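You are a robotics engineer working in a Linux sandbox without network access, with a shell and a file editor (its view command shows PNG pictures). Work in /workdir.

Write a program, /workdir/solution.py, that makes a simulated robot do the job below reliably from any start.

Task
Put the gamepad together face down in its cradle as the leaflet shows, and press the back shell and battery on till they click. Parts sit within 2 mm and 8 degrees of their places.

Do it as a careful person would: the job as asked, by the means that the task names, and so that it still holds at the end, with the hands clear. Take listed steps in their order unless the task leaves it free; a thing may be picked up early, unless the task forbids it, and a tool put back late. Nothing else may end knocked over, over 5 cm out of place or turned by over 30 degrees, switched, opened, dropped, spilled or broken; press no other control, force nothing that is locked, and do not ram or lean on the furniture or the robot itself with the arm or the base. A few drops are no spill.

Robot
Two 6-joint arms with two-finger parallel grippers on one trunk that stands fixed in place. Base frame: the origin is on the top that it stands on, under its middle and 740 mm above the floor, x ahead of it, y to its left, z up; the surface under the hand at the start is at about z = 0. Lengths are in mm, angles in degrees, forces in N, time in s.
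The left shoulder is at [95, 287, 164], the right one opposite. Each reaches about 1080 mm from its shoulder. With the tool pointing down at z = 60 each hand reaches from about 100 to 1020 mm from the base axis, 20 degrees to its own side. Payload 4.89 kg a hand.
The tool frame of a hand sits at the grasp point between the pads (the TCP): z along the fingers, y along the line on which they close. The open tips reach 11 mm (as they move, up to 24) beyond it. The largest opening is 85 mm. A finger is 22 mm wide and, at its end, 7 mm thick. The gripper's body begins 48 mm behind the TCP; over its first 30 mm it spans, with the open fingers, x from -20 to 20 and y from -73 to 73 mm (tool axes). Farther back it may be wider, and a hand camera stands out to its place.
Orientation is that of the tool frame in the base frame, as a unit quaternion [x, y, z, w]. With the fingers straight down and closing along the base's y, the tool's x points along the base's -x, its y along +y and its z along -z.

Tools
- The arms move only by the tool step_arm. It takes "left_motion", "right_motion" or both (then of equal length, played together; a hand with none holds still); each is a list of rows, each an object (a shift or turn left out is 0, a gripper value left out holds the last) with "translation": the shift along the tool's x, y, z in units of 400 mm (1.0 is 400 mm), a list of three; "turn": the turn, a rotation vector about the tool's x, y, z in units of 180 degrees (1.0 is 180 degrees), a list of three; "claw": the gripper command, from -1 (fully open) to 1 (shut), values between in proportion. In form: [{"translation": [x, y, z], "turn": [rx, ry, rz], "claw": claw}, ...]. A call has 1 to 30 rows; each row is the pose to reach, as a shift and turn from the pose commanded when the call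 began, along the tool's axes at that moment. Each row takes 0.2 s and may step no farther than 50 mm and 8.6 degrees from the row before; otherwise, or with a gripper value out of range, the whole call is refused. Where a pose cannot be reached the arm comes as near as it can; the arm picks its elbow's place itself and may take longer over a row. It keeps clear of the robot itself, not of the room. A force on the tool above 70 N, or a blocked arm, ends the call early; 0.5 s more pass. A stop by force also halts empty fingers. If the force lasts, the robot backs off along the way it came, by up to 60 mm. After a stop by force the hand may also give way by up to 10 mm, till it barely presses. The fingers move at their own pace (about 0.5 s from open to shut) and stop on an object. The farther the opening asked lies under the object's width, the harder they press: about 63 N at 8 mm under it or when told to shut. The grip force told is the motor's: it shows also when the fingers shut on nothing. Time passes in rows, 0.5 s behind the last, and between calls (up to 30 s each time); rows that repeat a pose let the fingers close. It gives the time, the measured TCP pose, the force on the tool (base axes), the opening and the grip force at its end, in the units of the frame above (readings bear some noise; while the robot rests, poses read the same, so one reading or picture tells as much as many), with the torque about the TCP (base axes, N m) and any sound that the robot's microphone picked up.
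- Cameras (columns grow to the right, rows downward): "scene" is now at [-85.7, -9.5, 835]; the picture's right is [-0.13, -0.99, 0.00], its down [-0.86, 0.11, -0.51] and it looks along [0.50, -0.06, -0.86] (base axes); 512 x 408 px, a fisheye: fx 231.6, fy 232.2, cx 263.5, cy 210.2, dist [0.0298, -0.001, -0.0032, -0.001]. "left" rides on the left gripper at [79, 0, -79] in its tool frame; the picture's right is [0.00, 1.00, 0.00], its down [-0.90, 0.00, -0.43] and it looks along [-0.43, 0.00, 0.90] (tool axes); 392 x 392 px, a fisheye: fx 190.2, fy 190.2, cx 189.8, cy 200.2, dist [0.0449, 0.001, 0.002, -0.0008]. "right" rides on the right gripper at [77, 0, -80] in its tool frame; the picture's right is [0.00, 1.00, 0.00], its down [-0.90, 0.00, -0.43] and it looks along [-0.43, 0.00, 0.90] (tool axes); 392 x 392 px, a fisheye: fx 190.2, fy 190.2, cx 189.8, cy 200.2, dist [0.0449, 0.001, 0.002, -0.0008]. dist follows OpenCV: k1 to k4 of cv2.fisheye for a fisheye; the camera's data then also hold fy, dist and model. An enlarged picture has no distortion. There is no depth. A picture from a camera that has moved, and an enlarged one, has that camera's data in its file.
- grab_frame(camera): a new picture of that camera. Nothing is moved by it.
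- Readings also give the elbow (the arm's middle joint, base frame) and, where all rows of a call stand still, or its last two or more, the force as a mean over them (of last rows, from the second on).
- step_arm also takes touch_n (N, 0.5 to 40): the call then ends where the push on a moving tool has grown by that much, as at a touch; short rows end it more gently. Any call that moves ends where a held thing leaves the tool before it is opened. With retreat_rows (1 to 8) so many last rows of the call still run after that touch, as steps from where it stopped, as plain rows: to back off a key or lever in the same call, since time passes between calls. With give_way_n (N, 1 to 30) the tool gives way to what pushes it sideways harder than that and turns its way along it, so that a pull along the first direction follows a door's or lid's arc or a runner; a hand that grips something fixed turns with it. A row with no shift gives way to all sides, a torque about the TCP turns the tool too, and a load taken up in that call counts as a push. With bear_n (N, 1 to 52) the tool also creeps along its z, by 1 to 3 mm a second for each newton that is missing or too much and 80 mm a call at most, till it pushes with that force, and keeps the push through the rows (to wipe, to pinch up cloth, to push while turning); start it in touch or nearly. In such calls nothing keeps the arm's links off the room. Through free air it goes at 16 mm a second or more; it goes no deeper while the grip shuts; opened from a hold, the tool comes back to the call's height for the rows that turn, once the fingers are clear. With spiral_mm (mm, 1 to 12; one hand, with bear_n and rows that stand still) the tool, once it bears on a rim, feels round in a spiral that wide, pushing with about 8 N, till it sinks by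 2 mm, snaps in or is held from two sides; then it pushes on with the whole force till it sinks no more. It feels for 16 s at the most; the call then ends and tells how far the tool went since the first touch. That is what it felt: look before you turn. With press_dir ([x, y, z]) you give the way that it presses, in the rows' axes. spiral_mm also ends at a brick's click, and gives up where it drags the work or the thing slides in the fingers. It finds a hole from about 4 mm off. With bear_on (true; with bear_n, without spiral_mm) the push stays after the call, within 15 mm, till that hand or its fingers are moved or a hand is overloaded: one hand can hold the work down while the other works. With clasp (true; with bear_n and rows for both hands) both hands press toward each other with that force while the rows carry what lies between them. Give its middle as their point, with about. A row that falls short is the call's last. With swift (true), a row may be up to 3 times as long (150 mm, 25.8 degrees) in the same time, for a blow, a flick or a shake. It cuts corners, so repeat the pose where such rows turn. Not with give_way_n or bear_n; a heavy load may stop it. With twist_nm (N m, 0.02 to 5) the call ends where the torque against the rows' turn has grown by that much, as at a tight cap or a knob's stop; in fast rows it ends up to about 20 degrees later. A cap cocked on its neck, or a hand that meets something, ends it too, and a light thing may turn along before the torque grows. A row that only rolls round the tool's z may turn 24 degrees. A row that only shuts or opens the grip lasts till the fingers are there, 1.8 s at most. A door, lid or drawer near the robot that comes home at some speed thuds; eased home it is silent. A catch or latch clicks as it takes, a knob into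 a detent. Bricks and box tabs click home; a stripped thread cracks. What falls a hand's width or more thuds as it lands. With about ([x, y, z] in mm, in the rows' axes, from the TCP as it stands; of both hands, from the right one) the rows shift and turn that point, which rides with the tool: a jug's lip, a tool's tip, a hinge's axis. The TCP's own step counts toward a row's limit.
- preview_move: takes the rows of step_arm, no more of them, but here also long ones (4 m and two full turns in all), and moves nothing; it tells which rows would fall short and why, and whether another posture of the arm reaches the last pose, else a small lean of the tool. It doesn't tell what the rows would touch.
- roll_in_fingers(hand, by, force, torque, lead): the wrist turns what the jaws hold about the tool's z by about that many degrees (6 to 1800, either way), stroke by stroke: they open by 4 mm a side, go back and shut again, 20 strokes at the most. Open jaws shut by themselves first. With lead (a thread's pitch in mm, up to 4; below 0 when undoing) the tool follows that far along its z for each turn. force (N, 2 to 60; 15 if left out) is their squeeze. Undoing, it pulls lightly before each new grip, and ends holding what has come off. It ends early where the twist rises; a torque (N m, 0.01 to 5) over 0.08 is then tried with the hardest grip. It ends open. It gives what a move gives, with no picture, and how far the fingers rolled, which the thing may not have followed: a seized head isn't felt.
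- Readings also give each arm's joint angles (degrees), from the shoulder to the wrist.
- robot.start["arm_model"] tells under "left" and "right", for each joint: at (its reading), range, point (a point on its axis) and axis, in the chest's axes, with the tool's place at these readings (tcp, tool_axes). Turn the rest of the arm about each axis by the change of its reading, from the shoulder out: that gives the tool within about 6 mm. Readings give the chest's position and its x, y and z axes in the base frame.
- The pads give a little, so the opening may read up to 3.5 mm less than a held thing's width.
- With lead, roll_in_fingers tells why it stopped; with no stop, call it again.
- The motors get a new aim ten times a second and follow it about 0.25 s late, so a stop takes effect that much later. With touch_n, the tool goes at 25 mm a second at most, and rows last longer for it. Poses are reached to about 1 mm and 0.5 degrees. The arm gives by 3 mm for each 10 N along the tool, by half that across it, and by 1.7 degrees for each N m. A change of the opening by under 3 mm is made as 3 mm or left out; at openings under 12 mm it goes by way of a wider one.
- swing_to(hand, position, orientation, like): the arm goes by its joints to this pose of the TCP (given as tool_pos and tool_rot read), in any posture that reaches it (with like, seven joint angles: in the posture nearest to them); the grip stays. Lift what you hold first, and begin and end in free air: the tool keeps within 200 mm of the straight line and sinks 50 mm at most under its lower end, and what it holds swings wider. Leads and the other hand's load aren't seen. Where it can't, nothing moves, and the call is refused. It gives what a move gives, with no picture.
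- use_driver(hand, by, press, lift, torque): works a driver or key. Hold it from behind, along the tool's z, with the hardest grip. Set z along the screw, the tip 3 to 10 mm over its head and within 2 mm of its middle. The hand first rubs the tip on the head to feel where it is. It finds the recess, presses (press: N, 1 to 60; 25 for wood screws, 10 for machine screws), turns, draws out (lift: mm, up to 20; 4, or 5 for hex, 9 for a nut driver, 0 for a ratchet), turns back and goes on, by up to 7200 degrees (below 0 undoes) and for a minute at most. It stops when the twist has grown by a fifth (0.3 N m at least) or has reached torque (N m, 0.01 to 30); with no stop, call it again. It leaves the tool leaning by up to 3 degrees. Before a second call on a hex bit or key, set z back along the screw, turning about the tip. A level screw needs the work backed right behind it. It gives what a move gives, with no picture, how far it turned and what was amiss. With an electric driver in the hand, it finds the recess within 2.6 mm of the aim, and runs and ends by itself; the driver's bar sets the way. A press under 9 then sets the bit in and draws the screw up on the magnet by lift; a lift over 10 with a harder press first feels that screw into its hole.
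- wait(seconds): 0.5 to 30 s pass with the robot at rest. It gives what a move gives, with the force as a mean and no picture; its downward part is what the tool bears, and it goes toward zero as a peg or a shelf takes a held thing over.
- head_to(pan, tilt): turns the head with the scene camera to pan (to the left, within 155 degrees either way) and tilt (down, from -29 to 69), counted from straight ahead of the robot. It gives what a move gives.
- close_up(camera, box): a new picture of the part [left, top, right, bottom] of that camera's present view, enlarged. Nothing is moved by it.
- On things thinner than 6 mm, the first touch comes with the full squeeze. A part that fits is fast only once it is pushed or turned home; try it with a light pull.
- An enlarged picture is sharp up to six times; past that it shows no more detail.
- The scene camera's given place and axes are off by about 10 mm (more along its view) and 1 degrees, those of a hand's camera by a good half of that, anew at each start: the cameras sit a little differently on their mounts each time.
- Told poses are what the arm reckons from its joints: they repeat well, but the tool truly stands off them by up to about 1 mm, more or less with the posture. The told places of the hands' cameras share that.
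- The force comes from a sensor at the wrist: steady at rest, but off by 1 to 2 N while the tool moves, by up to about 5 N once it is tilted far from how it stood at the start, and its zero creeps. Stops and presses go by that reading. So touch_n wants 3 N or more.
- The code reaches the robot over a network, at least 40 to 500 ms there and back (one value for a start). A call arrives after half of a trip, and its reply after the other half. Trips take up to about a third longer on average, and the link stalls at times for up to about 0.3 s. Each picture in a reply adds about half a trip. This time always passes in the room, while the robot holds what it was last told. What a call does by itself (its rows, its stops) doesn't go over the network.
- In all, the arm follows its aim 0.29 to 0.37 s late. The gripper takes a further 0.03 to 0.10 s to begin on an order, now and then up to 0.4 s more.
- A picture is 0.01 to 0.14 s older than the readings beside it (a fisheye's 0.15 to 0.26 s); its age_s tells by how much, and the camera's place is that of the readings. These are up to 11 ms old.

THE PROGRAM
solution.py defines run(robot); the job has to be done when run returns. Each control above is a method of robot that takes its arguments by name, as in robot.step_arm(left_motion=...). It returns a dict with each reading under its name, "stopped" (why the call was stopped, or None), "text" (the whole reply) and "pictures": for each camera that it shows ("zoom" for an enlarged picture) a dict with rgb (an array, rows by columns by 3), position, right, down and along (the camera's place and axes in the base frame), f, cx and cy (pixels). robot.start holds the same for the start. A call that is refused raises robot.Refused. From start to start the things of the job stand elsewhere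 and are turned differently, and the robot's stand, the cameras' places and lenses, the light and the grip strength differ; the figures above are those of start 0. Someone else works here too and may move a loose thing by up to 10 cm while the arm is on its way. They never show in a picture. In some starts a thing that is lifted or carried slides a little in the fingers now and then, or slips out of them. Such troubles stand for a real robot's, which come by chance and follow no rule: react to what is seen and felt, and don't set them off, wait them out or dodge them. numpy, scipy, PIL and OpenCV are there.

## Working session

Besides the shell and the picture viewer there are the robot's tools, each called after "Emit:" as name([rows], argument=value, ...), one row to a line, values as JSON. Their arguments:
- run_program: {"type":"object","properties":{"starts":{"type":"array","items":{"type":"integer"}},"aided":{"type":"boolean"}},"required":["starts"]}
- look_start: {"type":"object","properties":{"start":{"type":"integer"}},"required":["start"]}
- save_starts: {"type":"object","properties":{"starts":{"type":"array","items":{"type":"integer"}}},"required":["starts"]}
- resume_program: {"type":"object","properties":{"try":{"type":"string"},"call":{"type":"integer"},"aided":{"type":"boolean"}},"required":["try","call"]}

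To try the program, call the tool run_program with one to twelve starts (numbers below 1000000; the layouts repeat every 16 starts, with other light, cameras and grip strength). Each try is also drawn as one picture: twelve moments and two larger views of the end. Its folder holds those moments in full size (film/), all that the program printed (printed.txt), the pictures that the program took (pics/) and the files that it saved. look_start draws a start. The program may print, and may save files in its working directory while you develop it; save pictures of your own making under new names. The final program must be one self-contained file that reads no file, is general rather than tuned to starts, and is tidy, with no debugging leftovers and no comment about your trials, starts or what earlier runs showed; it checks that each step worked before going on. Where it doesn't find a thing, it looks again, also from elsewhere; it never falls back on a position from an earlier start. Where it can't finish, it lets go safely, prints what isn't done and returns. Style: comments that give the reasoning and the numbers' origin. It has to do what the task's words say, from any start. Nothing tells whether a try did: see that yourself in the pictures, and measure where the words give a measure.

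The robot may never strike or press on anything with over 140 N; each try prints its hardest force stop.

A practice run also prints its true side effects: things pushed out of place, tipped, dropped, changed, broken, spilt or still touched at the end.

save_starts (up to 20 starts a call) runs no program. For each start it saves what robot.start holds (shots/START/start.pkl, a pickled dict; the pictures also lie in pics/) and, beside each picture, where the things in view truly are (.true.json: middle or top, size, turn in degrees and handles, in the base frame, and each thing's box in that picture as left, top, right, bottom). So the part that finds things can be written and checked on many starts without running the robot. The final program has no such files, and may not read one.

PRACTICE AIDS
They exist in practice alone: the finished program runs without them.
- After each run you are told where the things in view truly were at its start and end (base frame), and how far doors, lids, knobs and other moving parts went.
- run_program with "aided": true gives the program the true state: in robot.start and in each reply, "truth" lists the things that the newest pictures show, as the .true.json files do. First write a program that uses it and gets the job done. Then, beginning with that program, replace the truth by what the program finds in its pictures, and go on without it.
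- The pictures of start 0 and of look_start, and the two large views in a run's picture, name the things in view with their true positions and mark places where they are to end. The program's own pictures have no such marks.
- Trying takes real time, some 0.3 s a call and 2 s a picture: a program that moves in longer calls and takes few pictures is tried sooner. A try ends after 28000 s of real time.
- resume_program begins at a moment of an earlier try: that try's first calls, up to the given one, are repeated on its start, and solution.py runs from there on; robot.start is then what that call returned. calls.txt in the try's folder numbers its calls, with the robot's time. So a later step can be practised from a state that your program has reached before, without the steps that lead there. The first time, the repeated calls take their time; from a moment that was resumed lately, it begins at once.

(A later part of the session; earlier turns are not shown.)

Emit:
run_program(starts=[413700,413701,413702,413703,413704,413705,413706,413707,413708,413709,413710,413711])

```text
start 413700: the program ran to its end; ended at 1295 s after 1013 calls; force stops 0; side effects: none; picture: runs/101_start413700/film.png
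truly, at the start (base frame, mm): gamepad face shell middle [390.0, 295.0, 26.0], turned -90.0 degrees; cross key middle [237.0, 223.0, 16.0], turned -122.0 degrees; orange gamepad button middle [140.0, 121.0, 6.0], turned 73.0 degrees; green gamepad button middle [233.0, 401.0, 7.0], turned 167.0 degrees; pink gamepad button middle [364.0, 404.0, 6.0], turned -15.0 degrees; blue gamepad button middle [132.0, 197.0, 6.0], turned -100.0 degrees; white gamepad button middle [-5.0, 214.0, 6.0], turned -81.0 degrees; menu key strip middle [14.0, 163.0, 6.0], turned -17.0 degrees; shoulder key middle [68.0, 129.0, 5.0], turned 97.0 degrees; shoulder key middle [271.0, 352.0, 15.0], turned -90.0 degrees; small vibration motor middle [165.0, 315.0, 9.0], turned -92.0 degrees; small vibration motor middle [176.0, 275.0, 9.0], turned 83.0 degrees; rubber contact pad middle [228.0, -45.0, 21.0], turned -90.0 degrees; rubber contact pad middle [228.0, -110.0, 21.0], turned -90.0 degrees; gamepad circuit board middle [300.0, -110.0, 23.0], turned -90.0 degrees; gamepad back shell middle [395.0, -110.0, 19.0], turned -90.0 degrees
truly, at the end (base frame, mm): gamepad face shell middle [256.0, 90.0, 33.0], turned -90.0 degrees; green gamepad button middle [262.0, 151.0, 26.0], turned 151.0 degrees; pink gamepad button middle [249.0, 138.0, 26.0], turned -13.0 degrees; shoulder key middle [293.0, 130.0, 30.0], turned -90.0 degrees; shoulder key middle [293.0, 50.0, 30.0], turned -90.0 degrees; small vibration motor middle [230.0, 38.0, 34.0], turned 133.0 degrees; small vibration motor middle [230.0, 143.0, 34.0], turned 82.0 degrees; gamepad back shell middle [256.0, 90.0, 42.0], turned -90.0 degrees; clip-on battery middle [268.0, 90.0, 55.0], turned 90.0 degrees; gamepad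 kit board middle [320.0, 90.0, 10.0], turned -90.0 degrees; gamepad cradle middle [255.0, 90.0, 20.0], turned -90.0 degrees; gamepad leaflet middle [614.0, 75.0, 133.0], turned -90.0 degrees
cross key: as the cross key sits in the fingers, they have no room at its seat
The gamepad is put together; the back shell and the battery have clicked.

start 413701: the program ran to its end; ended at 1436 s after 895 calls; force stops 0; side effects: none; picture: runs/101_start413701/film.png
truly, at the start (base frame, mm): gamepad face shell middle [390.0, 195.0, 26.0], turned -90.0 degrees; cross key middle [140.0, -83.0, 6.0], turned 143.0 degrees; orange gamepad button middle [236.0, 299.0, 7.0], turned -167.0 degrees; blue gamepad button middle [277.0, 315.0, 6.0], turned 2.0 degrees; white gamepad button middle [267.0, 189.0, 16.0], turned -114.0 degrees; shoulder key middle [118.0, 86.0, 5.0], turned 2.0 degrees; shoulder key middle [317.0, 127.0, 15.0], turned -103.0 degrees; small vibration motor middle [169.0, 210.0, 7.0], turned -88.0 degrees; small vibration motor middle [234.0, 224.0, 19.0], turned 55.0 degrees; rubber contact pad middle [228.0, -145.0, 21.0], turned -90.0 degrees; rubber contact pad middle [228.0, -210.0, 21.0], turned -90.0 degrees; gamepad circuit board middle [300.0, -210.0, 23.0], turned -90.0 degrees; gamepad back shell middle [395.0, -210.0, 19.0], turned -90.0 degrees; clip-on battery middle [374.0, 70.0, 17.0], turned -83.0 degrees; gamepad leaflet middle [585.0, 11.0, 133.0], turned -86.0 degrees; fuses case middle [667.0, 342.0, 32.0], turned -92.0 degrees
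truly, at the end (base frame, mm): gamepad face shell middle [255.0, -9.0, 33.0], turned -90.0 degrees; cross key middle [261.0, -57.0, 26.0], turned 1.0 degrees; orange gamepad button middle [274.0, 39.0, 26.0], turned -5.0 degrees; blue gamepad button middle [261.0, 26.0, 26.0], turned -77.0 degrees; white gamepad button middle [273.0, -9.0, 26.0], turned 33.0 degrees; shoulder key middle [293.0, -49.0, 30.0], turned -90.0 degrees; shoulder key middle [293.0, 30.0, 30.0], turned -90.0 degrees; small vibration motor middle [229.0, -63.0, 34.0], turned 141.0 degrees; small vibration motor middle [229.0, 44.0, 34.0], turned 28.0 degrees; rubber contact pad middle [262.0, -57.0, 35.0], turned 90.0 degrees; rubber contact pad middle [262.0, 39.0, 35.0], turned 89.0 degrees; gamepad circuit board middle [263.0, -9.0, 41.0], turned -90.0 degrees; gamepad back shell middle [255.0, -9.0, 42.0], turned -90.0 degrees; clip-on battery middle [267.0, -9.0, 55.0], turned -90.0 degrees; gamepad kit board middle [320.0, -10.0, 10.0], turned -90.0 degrees; gamepad cradle middle [255.0, -10.0, 20.0], turned -90.0 degrees
cross key: as the cross key sits in the fingers, they have no room at its seat
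cross key: the cross key does not go in
The gamepad is put together; the back shell and the battery have clicked.

start 413702: the program ran to its end; ended at 1311 s after 844 calls; force stops 0; side effects: none; picture: runs/101_start413702/film.png
truly, at the start (base frame, mm): gamepad face shell middle [432.0, 109.0, 23.0], turned -95.0 degrees; cross key middle [58.0, -110.0, 6.0], turned 174.0 degrees; orange gamepad button middle [190.0, 228.0, 6.0], turned 105.0 degrees; green gamepad button middle [352.0, 116.0, 16.0], turned -127.0 degrees; pink gamepad button middle [218.0, 128.0, 16.0], turned 88.0 degrees; white gamepad button middle [338.0, 184.0, 16.0], turned -170.0 degrees; menu key strip middle [295.0, 138.0, 16.0], turned 98.0 degrees; shoulder key middle [277.0, 205.0, 5.0], turned -166.0 degrees; small vibration motor middle [169.0, 153.0, 9.0], turned 139.0 degrees; small vibration motor middle [264.0, 154.0, 19.0], turned 110.0 degrees; rubber contact pad middle [228.0, -245.0, 21.0], turned -90.0 degrees; rubber contact pad middle [228.0, -310.0, 21.0], turned -90.0 degrees; gamepad circuit board middle [300.0, -310.0, 23.0], turned -90.0 degrees; gamepad back shell middle [395.0, -310.0, 19.0], turned -90.0 degrees; clip-on battery middle [442.0, -85.0, 17.0], turned -173.0 degrees; gamepad leaflet middle [608.0, -88.0, 133.0], turned -92.0 degrees
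truly, at the end (base frame, mm): gamepad face shell middle [256.0, -110.0, 33.0], turned -90.0 degrees; orange gamepad button middle [275.0, -62.0, 26.0], turned 1.0 degrees; green gamepad button middle [262.0, -49.0, 26.0], turned -36.0 degrees; pink gamepad button middle [250.0, -62.0, 26.0], turned -3.0 degrees; white gamepad button middle [274.0, -110.0, 26.0], turned -169.0 degrees; menu key strip middle [253.0, -110.0, 27.0], turned -90.0 degrees; shoulder key middle [293.0, -69.0, 30.0], turned -90.0 degrees; shoulder key middle [293.0, -150.0, 30.0], turned -90.0 degrees; small vibration motor middle [229.0, -163.0, 34.0], turned -56.0 degrees; small vibration motor middle [230.0, -57.0, 34.0], turned 140.0 degrees; rubber contact pad middle [262.0, -62.0, 35.0], turned -180.0 degrees; rubber contact pad middle [262.0, -158.0, 35.0], turned 90.0 degrees; gamepad circuit board middle [263.0, -110.0, 41.0], turned -90.0 degrees; gamepad back shell middle [256.0, -110.0, 42.0], turned -90.0 degrees; clip-on battery middle [268.0, -110.0, 55.0], turned -90.0 degrees; gamepad kit board middle [320.0, -110.0, 10.0], turned -90.0 degrees
The gamepad is put together; the back shell and the battery have clicked.

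start 413703: the program ran to its end; ended at 2086 s after 1266 calls; force stops 1, the hardest at 70 N; side effects: none; picture: runs/101_start413703/film.png
truly, at the start (base frame, mm): gamepad face shell middle [390.0, 195.0, 26.0], turned -90.0 degrees; cross key middle [174.0, 197.0, 6.0], turned -173.0 degrees; menu key strip middle [281.0, 128.0, 16.0], turned 136.0 degrees; small vibration motor middle [326.0, 279.0, 19.0], turned 163.0 degrees; rubber contact pad middle [228.0, -145.0, 21.0], turned -90.0 degrees; rubber contact pad middle [228.0, -210.0, 21.0], turned -90.0 degrees; gamepad circuit board middle [300.0, -210.0, 23.0], turned -90.0 degrees; gamepad back shell middle [395.0, -210.0, 19.0], turned -90.0 degrees; clip-on battery middle [383.0, 42.0, 17.0], turned -25.0 degrees; gamepad leaflet middle [603.0, 12.0, 133.0], turned -85.0 degrees; springs case middle [660.0, 510.0, 32.0], turned -87.0 degrees; fuses case middle [667.0, 342.0, 32.0], turned -92.0 degrees; gamepad kit board middle [320.0, -10.0, 10.0], turned -90.0 degrees; duster middle [299.0, 435.0, 23.0], its own corners [[287.0, 523.0, 25.0], [280.0, 437.0, 5.0], [260.0, 379.0, 10.0], [378.0, 436.0, 6.0]], 19% lying open; gamepad cradle middle [255.0, -10.0, 20.0], turned -90.0 degrees
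truly, at the end (base frame, mm): gamepad face shell middle [255.0, -10.0, 33.0], turned -90.0 degrees; menu key strip middle [252.0, -11.0, 27.0], turned 90.0 degrees; shoulder key middle [292.0, -50.0, 30.0], turned -89.0 degrees; small vibration motor middle [228.0, -64.0, 34.0], turned -169.0 degrees; gamepad back shell middle [255.0, -10.0, 42.0], turned -90.0 degrees; clip-on battery middle [267.0, -10.0, 55.0], turned -90.0 degrees; gamepad kit board middle [320.0, -10.0, 10.0], turned -90.0 degrees; gamepad cradle middle [255.0, -10.0, 20.0], turned -90.0 degrees; gamepad leaflet middle [603.0, 12.0, 133.0], turned -85.0 degrees
green button: stopped in row 10 (right hand): the held thing left the tool; the commanded pose is now the measured one
cross key: the cross key does not go in
The gamepad is put together; the back shell and the battery have clicked.

start 413704: the program ran to its end; ended at 1305 s after 791 calls; force stops 0; side effects: none; picture: runs/101_start413704/film.png
truly, at the start (base frame, mm): gamepad face shell middle [406.0, 223.0, 26.0], turned 80.0 degrees; cross key middle [142.0, 188.0, 6.0], turned 174.0 degrees; green gamepad button middle [174.0, 353.0, 6.0], turned -88.0 degrees; pink gamepad button middle [118.0, 100.0, 6.0], turned -84.0 degrees; blue gamepad button middle [62.0, 63.0, 6.0], turned 133.0 degrees; white gamepad button middle [133.0, 28.0, 6.0], turned -53.0 degrees; menu key strip middle [212.0, 173.0, 16.0], turned 160.0 degrees; shoulder key middle [321.0, 354.0, 5.0], turned 151.0 degrees; shoulder key middle [260.0, 271.0, 15.0], turned -112.0 degrees; small vibration motor middle [273.0, 186.0, 19.0], turned 150.0 degrees; small vibration motor middle [163.0, 243.0, 9.0], turned -174.0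 degrees; rubber contact pad middle [228.0, -95.0, 21.0], turned -90.0 degrees; rubber contact pad middle [228.0, -160.0, 21.0], turned -90.0 degrees; gamepad circuit board middle [300.0, -160.0, 23.0], turned -90.0 degrees; gamepad back shell middle [417.0, -103.0, 19.0], turned 93.0 degrees; clip-on battery middle [413.0, 90.0, 17.0], turned 97.0 degrees
truly, at the end (base frame, mm): gamepad face shell middle [255.0, 40.0, 33.0], turned -90.0 degrees; cross key middle [261.0, -8.0, 26.0], turned 0.0 degrees; green gamepad button middle [261.0, 101.0, 26.0], turned -178.0 degrees; pink gamepad button middle [249.0, 88.0, 26.0], turned 10.0 degrees; blue gamepad button middle [261.0, 75.0, 26.0], turned -104.0 degrees; white gamepad button middle [273.0, 40.0, 26.0], turned 106.0 degrees; menu key strip middle [252.0, 40.0, 27.0], turned 90.0 degrees; shoulder key middle [292.0, 0.0, 30.0], turned -90.0 degrees; shoulder key middle [292.0, 80.0, 30.0], turned -90.0 degrees; small vibration motor middle [229.0, 93.0, 34.0], turned 61.0 degrees; small vibration motor middle [229.0, -13.0, 34.0], turned 155.0 degrees; rubber contact pad middle [262.0, 88.0, 35.0], turned 180.0 degrees; rubber contact pad middle [262.0, -8.0, 35.0], turned -180.0 degrees; gamepad circuit board middle [262.0, 40.0, 41.0], turned -90.0 degrees; gamepad back shell middle [255.0, 40.0, 42.0], turned -90.0 degrees; clip-on battery middle [267.0, 40.0, 55.0], turned -90.0 degrees
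cross key: as the cross key sits in the fingers, they have no room at its seat
The gamepad is put together; the back shell and the battery have clicked.

start 413705: the program ran to its end; ended at 243 s after 132 calls; force stops 0; side effects: none; picture: runs/101_start413705/film.png
truly, at the start (base frame, mm): gamepad face shell middle [393.0, 176.0, 26.0], turned 89.0 degrees; cross key middle [91.0, 190.0, 6.0], turned -3.0 degrees; orange gamepad button middle [314.0, 236.0, 16.0], turned -147.0 degrees; green gamepad button middle [138.0, -79.0, 6.0], turned 171.0 degrees; pink gamepad button middle [309.0, 274.0, 16.0], turned -122.0 degrees; blue gamepad button middle [159.0, 52.0, 6.0], turned 101.0 degrees; white gamepad button middle [140.0, 132.0, 6.0], turned -53.0 degrees; menu key strip middle [199.0, 303.0, 6.0], turned 24.0 degrees; shoulder key middle [176.0, 176.0, 5.0], turned 91.0 degrees; shoulder key middle [214.0, 182.0, 15.0], turned -33.0 degrees; small vibration motor middle [136.0, 90.0, 9.0], turned -141.0 degrees; small vibration motor middle [260.0, 303.0, 9.0], turned 7.0 degrees; rubber contact pad middle [228.0, -145.0, 21.0], turned -90.0 degrees; rubber contact pad middle [228.0, -210.0, 21.0], turned -90.0 degrees; gamepad circuit board middle [300.0, -210.0, 23.0], turned -90.0 degrees; gamepad back shell middle [395.0, -210.0, 19.0], turned -90.0 degrees
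truly, at the end (base frame, mm): gamepad face shell middle [255.0, -10.0, 33.0], turned -90.0 degrees; cross key middle [91.0, 190.0, 6.0], turned -3.0 degrees; orange gamepad button middle [314.0, 236.0, 16.0], turned -147.0 degrees; green gamepad button middle [261.0, 49.0, 31.0], turned 150.0 degrees; pink gamepad button middle [309.0, 274.0, 16.0], turned -122.0 degrees; blue gamepad button middle [159.0, 52.0, 6.0], turned 101.0 degrees; white gamepad button middle [140.0, 132.0, 6.0], turned -53.0 degrees; menu key strip middle [199.0, 303.0, 6.0], turned 24.0 degrees; shoulder key middle [176.0, 176.0, 5.0], turned 91.0 degrees; shoulder key middle [214.0, 182.0, 15.0], turned -33.0 degrees; small vibration motor middle [136.0, 90.0, 9.0], turned -141.0 degrees; small vibration motor middle [260.0, 303.0, 9.0], turned 7.0 degrees; rubber contact pad middle [228.0, -145.0, 21.0], turned -90.0 degrees; rubber contact pad middle [228.0, -210.0, 21.0], turned -90.0 degrees; gamepad circuit board middle [300.0, -210.0, 23.0], turned -90.0 degrees; gamepad back shell middle [395.0, -210.0, 19.0], turned -90.0 degrees
green button: the green button has slid too far in the fingers
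Stopped: the green button is not held as meant. Not done: green button, white button, orange button, blue button, pink button, menu strip, cross key, motor, motor, shoulder key, shoulder key, contact pad, contact pad, circuit board, back shell, battery.

start 413706: the program ran to its end; ended at 1618 s after 1029 calls; force stops 0; side effects: none; picture: runs/101_start413706/film.png
truly, at the start (base frame, mm): gamepad face shell middle [390.0, 195.0, 26.0], turned -90.0 degrees; cross key middle [49.0, 129.0, 6.0], turned 137.0 degrees; orange gamepad button middle [95.0, 139.0, 6.0], turned -143.0 degrees; green gamepad button middle [301.0, 240.0, 16.0], turned 36.0 degrees; pink gamepad button middle [177.0, 10.0, 6.0], turned -2.0 degrees; blue gamepad button middle [86.0, 70.0, 6.0], turned -99.0 degrees; white gamepad button middle [112.0, 4.0, 6.0], turned -1.0 degrees; menu key strip middle [331.0, 298.0, 6.0], turned 175.0 degrees; shoulder key middle [149.0, 232.0, 5.0], turned -2.0 degrees; shoulder key middle [64.0, 195.0, 5.0], turned -139.0 degrees; small vibration motor middle [231.0, 121.0, 19.0], turned 39.0 degrees; small vibration motor middle [265.0, 245.0, 19.0], turned 0.0 degrees; rubber contact pad middle [228.0, -145.0, 21.0], turned -90.0 degrees; rubber contact pad middle [228.0, -210.0, 21.0], turned -90.0 degrees; gamepad circuit board middle [300.0, -210.0, 23.0], turned -90.0 degrees; gamepad back shell middle [395.0, -210.0, 19.0], turned -90.0 degrees
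truly, at the end (base frame, mm): gamepad face shell middle [256.0, -10.0, 33.0], turned -90.0 degrees; orange gamepad button middle [275.0, 38.0, 26.0], turned -169.0 degrees; green gamepad button middle [262.0, 51.0, 26.0], turned -75.0 degrees; pink gamepad button middle [250.0, 38.0, 26.0], turned -83.0 degrees; blue gamepad button middle [262.0, 26.0, 26.0], turned -104.0 degrees; white gamepad button middle [274.0, -10.0, 26.0], turned -152.0 degrees; menu key strip middle [253.0, -10.0, 27.0], turned 90.0 degrees; shoulder key middle [292.0, -50.0, 30.0], turned -90.0 degrees; shoulder key middle [293.0, 30.0, 30.0], turned -90.0 degrees; small vibration motor middle [229.0, 43.0, 34.0], turned 68.0 degrees; small vibration motor middle [229.0, -63.0, 34.0], turned -15.0 degrees; rubber contact pad middle [262.0, 38.0, 35.0], turned -90.0 degrees; rubber contact pad middle [262.0, -58.0, 35.0], turned -90.0 degrees; gamepad circuit board middle [263.0, -10.0, 41.0], turned -90.0 degrees; gamepad back shell middle [256.0, -10.0, 42.0], turned -90.0 degrees; clip-on battery middle [268.0, -10.0, 55.0], turned 90.0 degrees
face shell: stopped in row 7 (right hand): the held thing left the tool; the commanded pose is now the measured one
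white button: stopped in row 4 (right hand): the held thing left the tool; the commanded pose is now the measured one
cross key: as the cross key sits in the fingers, they have no room at its seat
The gamepad is put together; the back shell and the battery have clicked.

start 413707: the program ran to its end; ended at 1151 s after 741 calls; force stops 0; side effects: none; picture: runs/101_start413707/film.png
truly, at the start (base frame, mm): gamepad face shell middle [402.0, 126.0, 26.0], turned -79.0 degrees; pink gamepad button middle [341.0, 268.0, 6.0], turned -57.0 degrees; white gamepad button middle [300.0, 70.0, 16.0], turned 65.0 degrees; small vibration motor middle [340.0, 228.0, 19.0], turned -178.0 degrees; rubber contact pad middle [228.0, -195.0, 21.0], turned -90.0 degrees; rubber contact pad middle [228.0, -260.0, 21.0], turned -90.0 degrees; gamepad circuit board middle [300.0, -260.0, 23.0], turned -90.0 degrees; gamepad back shell middle [395.0, -260.0, 19.0], turned -90.0 degrees; clip-on battery middle [412.0, -111.0, 17.0], turned -126.0 degrees; fuses case middle [667.0, 292.0, 32.0], turned -92.0 degrees; springs case middle [660.0, 460.0, 32.0], turned -87.0 degrees; gamepad leaflet middle [587.0, -130.0, 133.0], turned -90.0 degrees; hinges case middle [657.0, -565.0, 32.0], turned -95.0 degrees; duster middle [298.0, 385.0, 23.0], its own corners [[287.0, 473.0, 25.0], [280.0, 387.0, 5.0], [259.0, 329.0, 10.0], [378.0, 386.0, 6.0]], 19% lying open; rag tub middle [290.0, 385.0, 20.0], turned -90.0 degrees
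truly, at the end (base frame, mm): gamepad face shell middle [256.0, -60.0, 33.0], turned -90.0 degrees; pink gamepad button middle [250.0, -12.0, 26.0], turned 125.0 degrees; white gamepad button middle [274.0, -60.0, 26.0], turned -118.0 degrees; shoulder key middle [293.0, -100.0, 30.0], turned -90.0 degrees; small vibration motor middle [230.0, -7.0, 34.0], turned -179.0 degrees; gamepad back shell middle [256.0, -60.0, 42.0], turned -90.0 degrees; clip-on battery middle [268.0, -60.0, 55.0], turned -90.0 degrees; gamepad kit board middle [320.0, -60.0, 10.0], turned -90.0 degrees; gamepad cradle middle [255.0, -60.0, 20.0], turned -90.0 degrees; gamepad leaflet middle [587.0, -130.0, 133.0], turned -90.0 degrees; duster middle [298.0, 385.0, 23.0], its own corners [[287.0, 473.0, 25.0], [280.0, 387.0, 5.0], [259.0, 329.0, 10.0], [378.0, 386.0, 6.0]], 19% lying open
cross key: as the cross key sits in the fingers, they have no room at its seat
The gamepad is put together; the back shell and the battery have clicked.

start 413708: the program ran to its end; ended at 1235 s after 799 calls; force stops 0; side effects: none; picture: runs/101_start413708/film.png
truly, at the start (base frame, mm): gamepad face shell middle [390.0, 195.0, 26.0], turned -90.0 degrees; green gamepad button middle [289.0, 255.0, 16.0], turned -98.0 degrees; shoulder key middle [361.0, 307.0, 9.0], turned -101.0 degrees; small vibration motor middle [263.0, 312.0, 7.0], turned 1.0 degrees; small vibration motor middle [216.0, 138.0, 19.0], turned -55.0 degrees; rubber contact pad middle [228.0, -145.0, 21.0], turned -90.0 degrees; rubber contact pad middle [228.0, -210.0, 21.0], turned -90.0 degrees; gamepad circuit board middle [300.0, -210.0, 23.0], turned -90.0 degrees; gamepad back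 shell middle [395.0, -210.0, 19.0], turned -90.0 degrees; clip-on battery middle [392.0, 31.0, 17.0], turned -86.0 degrees; gamepad leaflet middle [599.0, -105.0, 133.0], turned -86.0 degrees; fuses case middle [667.0, 342.0, 32.0], turned -92.0 degrees; springs case middle [660.0, 510.0, 32.0], turned -87.0 degrees; gamepad kit board middle [320.0, -10.0, 10.0], turned -90.0 degrees; gamepad cradle middle [255.0, -10.0, 20.0], turned -90.0 degrees; duster middle [299.0, 435.0, 23.0], its own corners [[287.0, 523.0, 25.0], [280.0, 437.0, 5.0], [260.0, 379.0, 10.0], [378.0, 436.0, 6.0]], 19% lying open
truly, at the end (base frame, mm): gamepad face shell middle [256.0, -11.0, 33.0], turned -90.0 degrees; green gamepad button middle [262.0, 50.0, 26.0], turned -11.0 degrees; shoulder key middle [292.0, 29.0, 30.0], turned -90.0 degrees; shoulder key middle [292.0, -51.0, 30.0], turned -90.0 degrees; small vibration motor middle [229.0, -63.0, 34.0], turned 95.0 degrees; small vibration motor middle [230.0, 43.0, 34.0], turned 93.0 degrees; gamepad back shell middle [256.0, -11.0, 42.0], turned -90.0 degrees; clip-on battery middle [268.0, -11.0, 55.0], turned -90.0 degrees; gamepad kit board middle [320.0, -10.0, 10.0], turned -90.0 degrees; gamepad cradle middle [255.0, -10.0, 20.0], turned -90.0 degrees; gamepad leaflet middle [599.0, -105.0, 133.0], turned -86.0 degrees
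cross key: as the cross key sits in the fingers, they have no room at its seat
The gamepad is put together; the back shell and the battery have clicked.

start 413709: the program ran to its end; ended at 1053 s after 703 calls; force stops 0; side effects: none; picture: runs/101_start413709/film.png
truly, at the start (base frame, mm): gamepad face shell middle [393.0, 158.0, 26.0], turned -90.0 degrees; cross key middle [240.0, 116.0, 16.0], turned -21.0 degrees; orange gamepad button middle [327.0, 310.0, 6.0], turned 9.0 degrees; blue gamepad button middle [162.0, -46.0, 6.0], turned -123.0 degrees; white gamepad button middle [268.0, 315.0, 6.0], turned 6.0 degrees; shoulder key middle [168.0, 312.0, 5.0], turned -88.0 degrees; small vibration motor middle [162.0, 74.0, 9.0], turned 140.0 degrees; small vibration motor middle [176.0, 192.0, 9.0], turned -9.0 degrees; rubber contact pad middle [228.0, -145.0, 21.0], turned -90.0 degrees; rubber contact pad middle [228.0, -210.0, 21.0], turned -90.0 degrees; gamepad circuit board middle [300.0, -210.0, 23.0], turned -90.0 degrees; gamepad back shell middle [395.0, -210.0, 19.0], turned -90.0 degrees; clip-on battery middle [414.0, -66.0, 17.0], turned 75.0 degrees; gamepad leaflet middle [608.0, -34.0, 133.0], turned -90.0 degrees; springs case middle [660.0, 510.0, 32.0], turned -87.0 degrees; fuses case middle [667.0, 342.0, 32.0], turned -92.0 degrees
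truly, at the end (base frame, mm): gamepad face shell middle [256.0, -10.0, 33.0], turned -90.0 degrees; cross key middle [262.0, -59.0, 26.0], turned 1.0 degrees; orange gamepad button middle [275.0, 38.0, 26.0], turned 7.0 degrees; white gamepad button middle [274.0, -10.0, 26.0], turned -174.0 degrees; shoulder key middle [292.0, -50.0, 30.0], turned -90.0 degrees; gamepad back shell middle [256.0, -10.0, 42.0], turned -90.0 degrees; clip-on battery middle [268.0, -10.0, 55.0], turned 90.0 degrees; gamepad kit board middle [320.0, -10.0, 10.0], turned -90.0 degrees; gamepad cradle middle [255.0, -10.0, 20.0], turned -90.0 degrees; gamepad leaflet middle [608.0, -34.0, 133.0], turned -90.0 degrees
cross key: as the cross key sits in the fingers, they have no room at its seat
The gamepad is put together; the back shell and the battery have clicked.

start 413710: the program ran to its end; ended at 2044 s after 1025 calls; force stops 0; side effects: none; picture: runs/101_start413710/film.png
truly, at the start (base frame, mm): gamepad face shell middle [397.0, 56.0, 26.0], turned -85.0 degrees; cross key middle [337.0, 168.0, 16.0], turned -61.0 degrees; orange gamepad button middle [175.0, 73.0, 6.0], turned -94.0 degrees; blue gamepad button middle [219.0, 154.0, 16.0], turned -174.0 degrees; shoulder key middle [124.0, 205.0, 5.0], turned 156.0 degrees; small vibration motor middle [312.0, 121.0, 19.0], turned 168.0 degrees; small vibration motor middle [225.0, 60.0, 19.0], turned 102.0 degrees; rubber contact pad middle [228.0, -245.0, 21.0], turned -90.0 degrees; rubber contact pad middle [228.0, -310.0, 21.0], turned -90.0 degrees; gamepad circuit board middle [300.0, -310.0, 23.0], turned -90.0 degrees; gamepad back shell middle [405.0, -247.0, 19.0], turned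 109.0 degrees; clip-on battery middle [430.0, -74.0, 17.0], turned -74.0 degrees; fuses case middle [667.0, 242.0, 32.0], turned -92.0 degrees; gamepad leaflet middle [601.0, -125.0, 133.0], turned -95.0 degrees; springs case middle [660.0, 410.0, 32.0], turned -87.0 degrees; duster middle [299.0, 335.0, 23.0], its own corners [[287.0, 423.0, 25.0], [280.0, 337.0, 5.0], [260.0, 279.0, 10.0], [378.0, 336.0, 6.0]], 19% lying open
truly, at the end (base frame, mm): gamepad face shell middle [256.0, -109.0, 33.0], turned -90.0 degrees; cross key middle [262.0, -157.0, 26.0], turned 90.0 degrees; orange gamepad button middle [274.0, -62.0, 26.0], turned 2.0 degrees; blue gamepad button middle [262.0, -74.0, 26.0], turned 35.0 degrees; shoulder key middle [293.0, -150.0, 30.0], turned -90.0 degrees; shoulder key middle [293.0, -69.0, 30.0], turned -90.0 degrees; small vibration motor middle [229.0, -162.0, 34.0], turned 49.0 degrees; small vibration motor middle [229.0, -57.0, 34.0], turned 58.0 degrees; gamepad circuit board middle [263.0, -110.0, 41.0], turned -90.0 degrees; gamepad back shell middle [256.0, -109.0, 42.0], turned -90.0 degrees; clip-on battery middle [268.0, -109.0, 55.0], turned -90.0 degrees; gamepad kit board middle [320.0, -110.0, 10.0], turned -90.0 degrees; gamepad cradle middle [255.0, -110.0, 20.0], turned -90.0 degrees; gamepad leaflet middle [601.0, -125.0, 133.0], turned -95.0 degrees; duster middle [299.0, 335.0, 23.0], its own corners [[287.0, 423.0, 25.0], [280.0, 337.0, 5.0], [260.0, 279.0, 10.0], [378.0, 336.0, 6.0]], 19% lying open; rag tub middle [290.0, 335.0, 20.0], turned -90.0 degrees
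menu strip: the menu strip has slid too far in the fingers
cross key: the cross key does not go in
cross key: as the cross key sits in the fingers, they have no room at its seat
The gamepad is put together; the back shell and the battery have clicked.

start 413711: the program ran to its end; ended at 1330 s after 839 calls; force stops 1, the hardest at 70 N; side effects: none; picture: runs/101_start413711/film.png
truly, at the start (base frame, mm): gamepad face shell middle [386.0, 123.0, 26.0], turned 94.0 degrees; cross key middle [244.0, 308.0, 6.0], turned -146.0 degrees; pink gamepad button middle [176.0, 95.0, 6.0], turned 140.0 degrees; blue gamepad button middle [358.0, 318.0, 6.0], turned -150.0 degrees; white gamepad button middle [291.0, 132.0, 16.0], turned -132.0 degrees; shoulder key middle [181.0, 166.0, 6.0], turned 91.0 degrees; small vibration motor middle [322.0, 245.0, 19.0], turned -19.0 degrees; small vibration motor middle [295.0, 285.0, 19.0], turned 53.0 degrees; rubber contact pad middle [228.0, -145.0, 21.0], turned -90.0 degrees; rubber contact pad middle [228.0, -210.0, 21.0], turned -90.0 degrees; gamepad circuit board middle [300.0, -210.0, 23.0], turned -90.0 degrees; gamepad back shell middle [395.0, -210.0, 19.0], turned -90.0 degrees; clip-on battery middle [370.0, -34.0, 17.0], turned -108.0 degrees; gamepad leaflet middle [610.0, 33.0, 133.0], turned -89.0 degrees; fuses case middle [667.0, 342.0, 32.0], turned -92.0 degrees; hinges case middle [657.0, -515.0, 32.0], turned -95.0 degrees
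truly, at the end (base frame, mm): gamepad face shell middle [256.0, -10.0, 33.0], turned -90.0 degrees; cross key middle [262.0, -58.0, 26.0], turned 0.0 degrees; pink gamepad button middle [249.0, 38.0, 26.0], turned -117.0 degrees; blue gamepad button middle [262.0, 26.0, 26.0], turned 122.0 degrees; white gamepad button middle [274.0, -10.0, 26.0], turned 50.0 degrees; shoulder key middle [293.0, 30.0, 30.0], turned -90.0 degrees; shoulder key middle [293.0, -50.0, 30.0], turned -90.0 degrees; small vibration motor middle [229.0, 43.0, 34.0], turned 146.0 degrees; small vibration motor middle [230.0, -63.0, 34.0], turned -127.0 degrees; rubber contact pad middle [262.0, 38.0, 35.0], turned -90.0 degrees; rubber contact pad middle [262.0, -58.0, 35.0], turned 90.0 degrees; gamepad circuit board middle [263.0, -10.0, 41.0], turned -90.0 degrees; gamepad back shell middle [256.0, -10.0, 42.0], turned -90.0 degrees; clip-on battery middle [268.0, -10.0, 55.0], turned -90.0 degrees; gamepad kit board middle [320.0, -10.0, 10.0], turned -90.0 degrees; gamepad cradle middle [255.0, -10.0, 20.0], turned -90.0 degrees
The gamepad is put together; the back shell and the battery have clicked.
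```

```bash
cd /workdir; tail -32 runs/101_start413705/calls.txt | cut -c1-260; ls runs/101_start413705/pics | tail -8; cat straypics.py
```

```text
101 180.5 s step_arm
102 184.1 s step_arm
103 184.5 s close_up
104 185.2 s preview_move
105 187.5 s step_arm
106 187.9 s close_up
107 188.6 s preview_move
108 192.7 s step_arm
109 193.1 s close_up
110 193.9 s preview_move
111 200.5 s preview_move
112 202.8 s step_arm
113 204.0 s swing_to
114 204.4 s close_up
115 208.8 s step_arm
116 210.7 s step_arm
117 213.1 s step_arm
118 213.5 s preview_move
119 216.3 s step_arm
120 217.7 s swing_to
121 218.1 s close_up
122 218.6 s close_up
123 220.3 s step_arm
124 221.2 s preview_move
125 221.7 s preview_move
126 226.8 s step_arm
127 231.8 s step_arm
128 233.8 s step_arm
129 235.5 s step_arm
130 237.3 s step_arm
131 237.8 s preview_move
132 242.9 s step_arm
133_zoom.json
133_zoom.png
139_zoom.json
139_zoom.png
147_zoom.json
147_zoom.png
148_zoom.json
148_zoom.png
# straypics.py RUN START KIT_Y : lists the pairs of pictures taken from 215 mm of the gamepad
import json,glob,sys,os,numpy as np
def pairs(d,ky):
    js={int(os.path.basename(f).split('_')[0]):json.load(open(f)) for f in glob.glob(d+'/pics/*_zoom.json')}
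    out=[]
    for n in sorted(js):
        if n+1 in js:
            p=np.array(js[n]['position']); v=p-[256,ky,33]
            if abs(np.linalg.norm(v)-215)<12 and abs(np.degrees(np.arccos(v[2]/np.linalg.norm(v)))-22)<4: out.append(n)
    return out
KY={0:-10,1:-110,2:-10,3:90,4:90,5:-10,6:-110,7:-10,8:40,9:-10,10:-10,11:-60,12:-10,13:-10,14:-110,15:-10}
if __name__=='__main__':
    for d in sorted(glob.glob('runs/%s_start*'%sys.argv[1])):
        s=int(d.split('start')[1]); print(s,pairs(d,KY[s%16]))
```

View /workdir/runs/101_start413705/film.png

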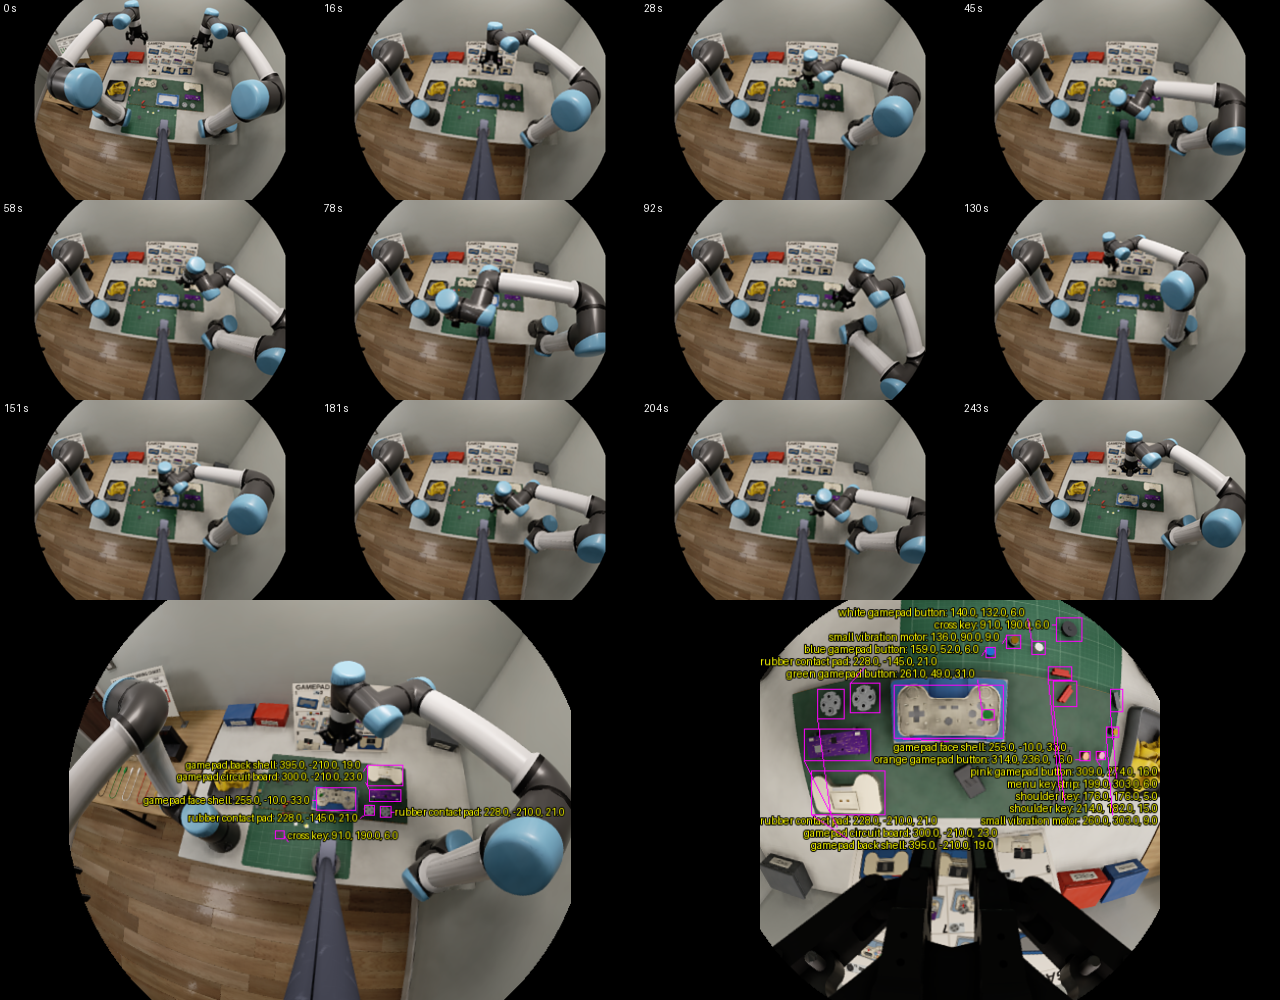

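```bash
cd /workdir && python3 straypics.py 101; grep -n "class Failed" -B2 -A22 src/d_arm.py; grep -n "class Bench" -A95 src/e_bench.py; cat sheet.py
```

```text
413700 [822, 891, 987]
413701 [770, 839, 874]
413702 [681, 748, 752, 798]
413703 [982, 1051, 1092, 1096]
413704 [648, 718, 753]
413705 []
413706 [874, 878, 944, 948, 983]
413707 [587, 661, 697]
413708 [665, 731, 767]
413709 [564, 633, 637, 672]
413710 [879, 947, 987]
413711 [704, 772, 776, 817]
20-
21-
22:class Failed(Exception):
23-    """A step that could not be done."""
24-
25-
26-class Lost(Failed):
27-    """A part that no search has found, so that trying again is of no use."""
28-
29-
30-# A picture or a pose that fits nothing may also leave a computation without an answer.
31-MISHAPS = (Failed, ArithmeticError, LookupError, TypeError, ValueError, cv2.error)
32-
33-
34-def tool_rotation(yaw, pitch=0.0):
35-    """Fingers down, turned by yaw; with pitch > 0 the camera's side is raised."""
36-    return rot(Z, yaw) @ rot(Y, pitch) @ DOWN
37-
38-
39-def yaw_of(T):
40-    """The tool's turn about the vertical, once its lean is taken out."""
41-    return heading((turn_onto(T[:3, 2], -Z) @ T[:3, :3] @ DOWN)[:, 0])
42-
43-
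44-def lean_of(T):
138:class Bench:
139-    """What stands where, and the search for the parts."""
140-
141-    # The middles of the survey's views from the kit board's middle, and the sides from which they
142-    # are first taken: the board's edges then hide nothing that lies against them.
143-    SURVEY = ((25, -220, 90), (25, 10, 180), (25, 240, 90), (-225, 240, 270), (-225, 10, 90), (-225, -220, 90))
144-    # Parts are laid out up to 365 mm to each side, but someone may move one 100 mm farther.
145-    OUTSKIRTS = ((-150, -410, 0), (70, -410, 90), (70, 420, 180), (-150, 420, 270))
146-    # Rough shapes of what hides parts and is in the hand's way: the robot's pole, an arm's foot, and the rag tub.
147-    POLE = Solid([(circle(0, 0, 49), 0, 50), (circle(0, 0, 34), 50, 500), (rectangle(-40, 78, -36, 36), 85, 110)],
148-                 20.0, 5.0)
149-    FOOT = Solid([(circle(0, 0, 90), 0, 25), (circle(0, 0, 68), 25, 240)], 20.0, 5.0)
150-    TUB = Solid([(rectangle(-122, 62, 351, 540), 0, 50)], 20.0, 5.0)    # in the kit board's frame
151-
152-    def __init__(self, rig):
153-        self.arm = rig.right
154-        rough = find_cradle(rig)
155-        # The side wall is 330 mm from the kit board's end, and the leaflet stands 50 mm behind its far edge.
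156-        rig.wall_y, rig.leaflet_x = rough[1, 3] - 630, rough[0, 3] + 245
157-        self.cradle = calibrate(self.arm, rough)
158-        self.board = self.cradle @ flat(65, 0, -BOARD_TOP)    # the cradle is fixed 65 mm before the board's middle
159-        self.posts = [(self.POLE, np.eye(4)), (self.TUB, self.board)]
160-        self.posts += [(self.FOOT, pose(arm.chain.base)) for arm in (rig.left, rig.right)]
161-        self.nest = flat(0, 0, CRADLE_LEDGE)         # the face shell's pose on the cradle's ledge,
162-        self.shell = self.cradle @ self.nest         # and in the base frame as the arm last saw it
163-        self.fitted = []                             # solids in the gamepad so far, in the face shell's frame
164-        self.surveys, self.views = 0, []
165-        self.vacated = []                            # parts that have been found since the last survey
166-        self.leads, self.passed_over = {}, {}        # by kind: spots still to be looked at, and those that were not it
167-
168-    def gamepad(self):
169-        return [(solid, self.shell @ T) for solid, T in self.fitted]
170-
171-    def kit(self):
172-        return [(BOARD, self.board), (STANDS, self.board), (CRADLE, self.cradle)] + self.gamepad()
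173-
174-    def things(self):
175-        return self.kit() + self.posts
176-
177-    def near(self, point, reach=60.0):
178-        """The known things that may hide something at this point."""
179-        return [(solid, T) for solid, T in self.things()
180-                if np.linalg.norm(apply(T, solid.middle) - point) < solid.radius + reach]
181-
182-    def level_at(self, point):
183-        """The ground's height under this point: the kit board's top, or the table."""
184-        return BOARD_TOP * (np.abs(apply(inv(self.board), [*point[:2], 0])[:2]) < BOARD.high[:2]).all()
185-
186-    def outward(self, point):
187-        """The level direction from the kit board to a point beside it; zero for a point over it."""
188-        local = apply(inv(self.board), point)
189-        return self.board[:3, :3] @ unit((local - np.clip(local, BOARD.low, BOARD.high)) * [1, 1, 0])
190-
191-    def in_sight(self, eye, target):
192-        ring = target + np.c_[circle(0, 0, 10)[::6], np.zeros(6)]
193-        return not any(solid.hides(apply(inv(T), ring), apply(inv(T), eye)).any() for solid, T in self.posts)
194-
195-    def survey(self):
196-        """Looks over the whole work place, each time from other sides. From 340 mm, a button is 14 pixels wide."""
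197-        shots = []
198-        for x, y, side in self.SURVEY + self.OUTSKIRTS * (self.surveys > 0):
199-            centre = apply(self.board, [x, y, 5])
200-            sides = [side + 120 * self.surveys + turn for turn in (0, 180, 90, 270)]
201-            if any(self.arm.look_from(centre, centre + 340 * bearing(side, 22)) for side in sides):
202-                shots.append((self.arm.zoom(centre + np.c_[rectangle(-130, 130, -130, 130), np.zeros(4)]), centre))
203-        if not self.surveys:
204-            self.arm.white[:] = table_white([picture for picture, _ in shots[:3]])
205-        self.views = [Overhead(picture, centre, 150, self.board) for picture, centre in shots]
206-        self.surveys += 1
207-        self.vacated, self.leads = [], {}
208-        keep('survey', self)
209-
210-    def likely_spots(self, kind):
211-        """Where the survey shows something like this part, the most like it first."""
212-        # At first the cradle is passed over; later a part may have fallen into it.
213-        fixed = self.kit()[2:] if self.surveys < 2 else self.gamepad()[1:]
214-        # The stands look like the grey parts, but leaving them out would cut up a part that lies on one.
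215-        fixed += [(STANDS, self.board)] * (not kind.stand)
216-        blur, leads = (2.0 if kind.small else 3.5), []
217-        attitudes = [R for roll in kind.rolls for R in kind.attitudes(roll)]
218-        for view in self.views:
219-            for spot in view.spots(kind, self.posts + self.vacated + fixed):
220-                x, y, _ = apply(inv(self.board), [*spot, 0])
221-                # Farther out stands the leaflet.
222-                if x < 170 and abs(y) < (365 if self.surveys < 2 else 475):
223-                    level = self.level_at(spot) + 0.7 * kind.stand
224-                    guesses = [lying_at(kind.solid, R, spot, level) for R in attitudes]
225-                    shifts = grid_of(14 if kind.small else 35, blur)
226-                    rough = search_pose([view.source], kind.solid, guesses, shifts, blur, colours=kind.colours)[0]
227-                    fit = fit_pose([view.source], kind.solid, rough.T, LYING, (3.0, 2.0, 1.0, 0.6))
228-                    middle = apply(fit.T, kind.solid.middle)
229-                    merit = judged([view.source], kind, fit).score + view.stands_alone(kind, fit.T)
230-                    passed = any(level_distance(middle, other) < 12 for other in self.passed_over.get(kind, ()))
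231-                    # What shows beyond the board's far edge is mostly the leaflet's print.
232-                    leads.append((merit - 0.3 * (passed or x > 145), middle))
233-        return spread([middle for _, middle in sorted(leads, key=lambda lead: -lead[0])], 14)
import cv2,numpy as np,glob,sys,os
def sheet(d,names,out='a',cols=4,size=392):
    ims=[]
    for n in names:
        f=glob.glob('%s/pics/%03d_*.png'%(d,n))[0]
        im=cv2.resize(cv2.imread(f),(size,size),interpolation=cv2.INTER_AREA); cv2.putText(im,str(n),(3,13),0,.45,(0,255,255),1); ims.append(im)
    ims+=[ims[0]*0]*(-len(ims)%cols)
    cv2.imwrite('v/%s.png'%out,np.vstack([np.hstack(ims[i:i+cols]) for i in range(0,len(ims),cols)]))
def nums(d): return sorted({int(os.path.basename(f).split('_')[0]) for f in glob.glob(d+'/pics/*.png')})
if __name__=='__main__':
    d=glob.glob('runs/%s'%sys.argv[1].replace(':','_start'))[0]
    a,b=int(sys.argv[2]),int(sys.argv[3]); ns=[n for n in nums(d) if a<=n<=b]
    if len(sys.argv)>6 and sys.argv[6]=='pairs': ns=[n for n in ns if n-1 in ns]
    print(ns); sheet(d,ns,'a',int(sys.argv[4]),int(sys.argv[5]))
```

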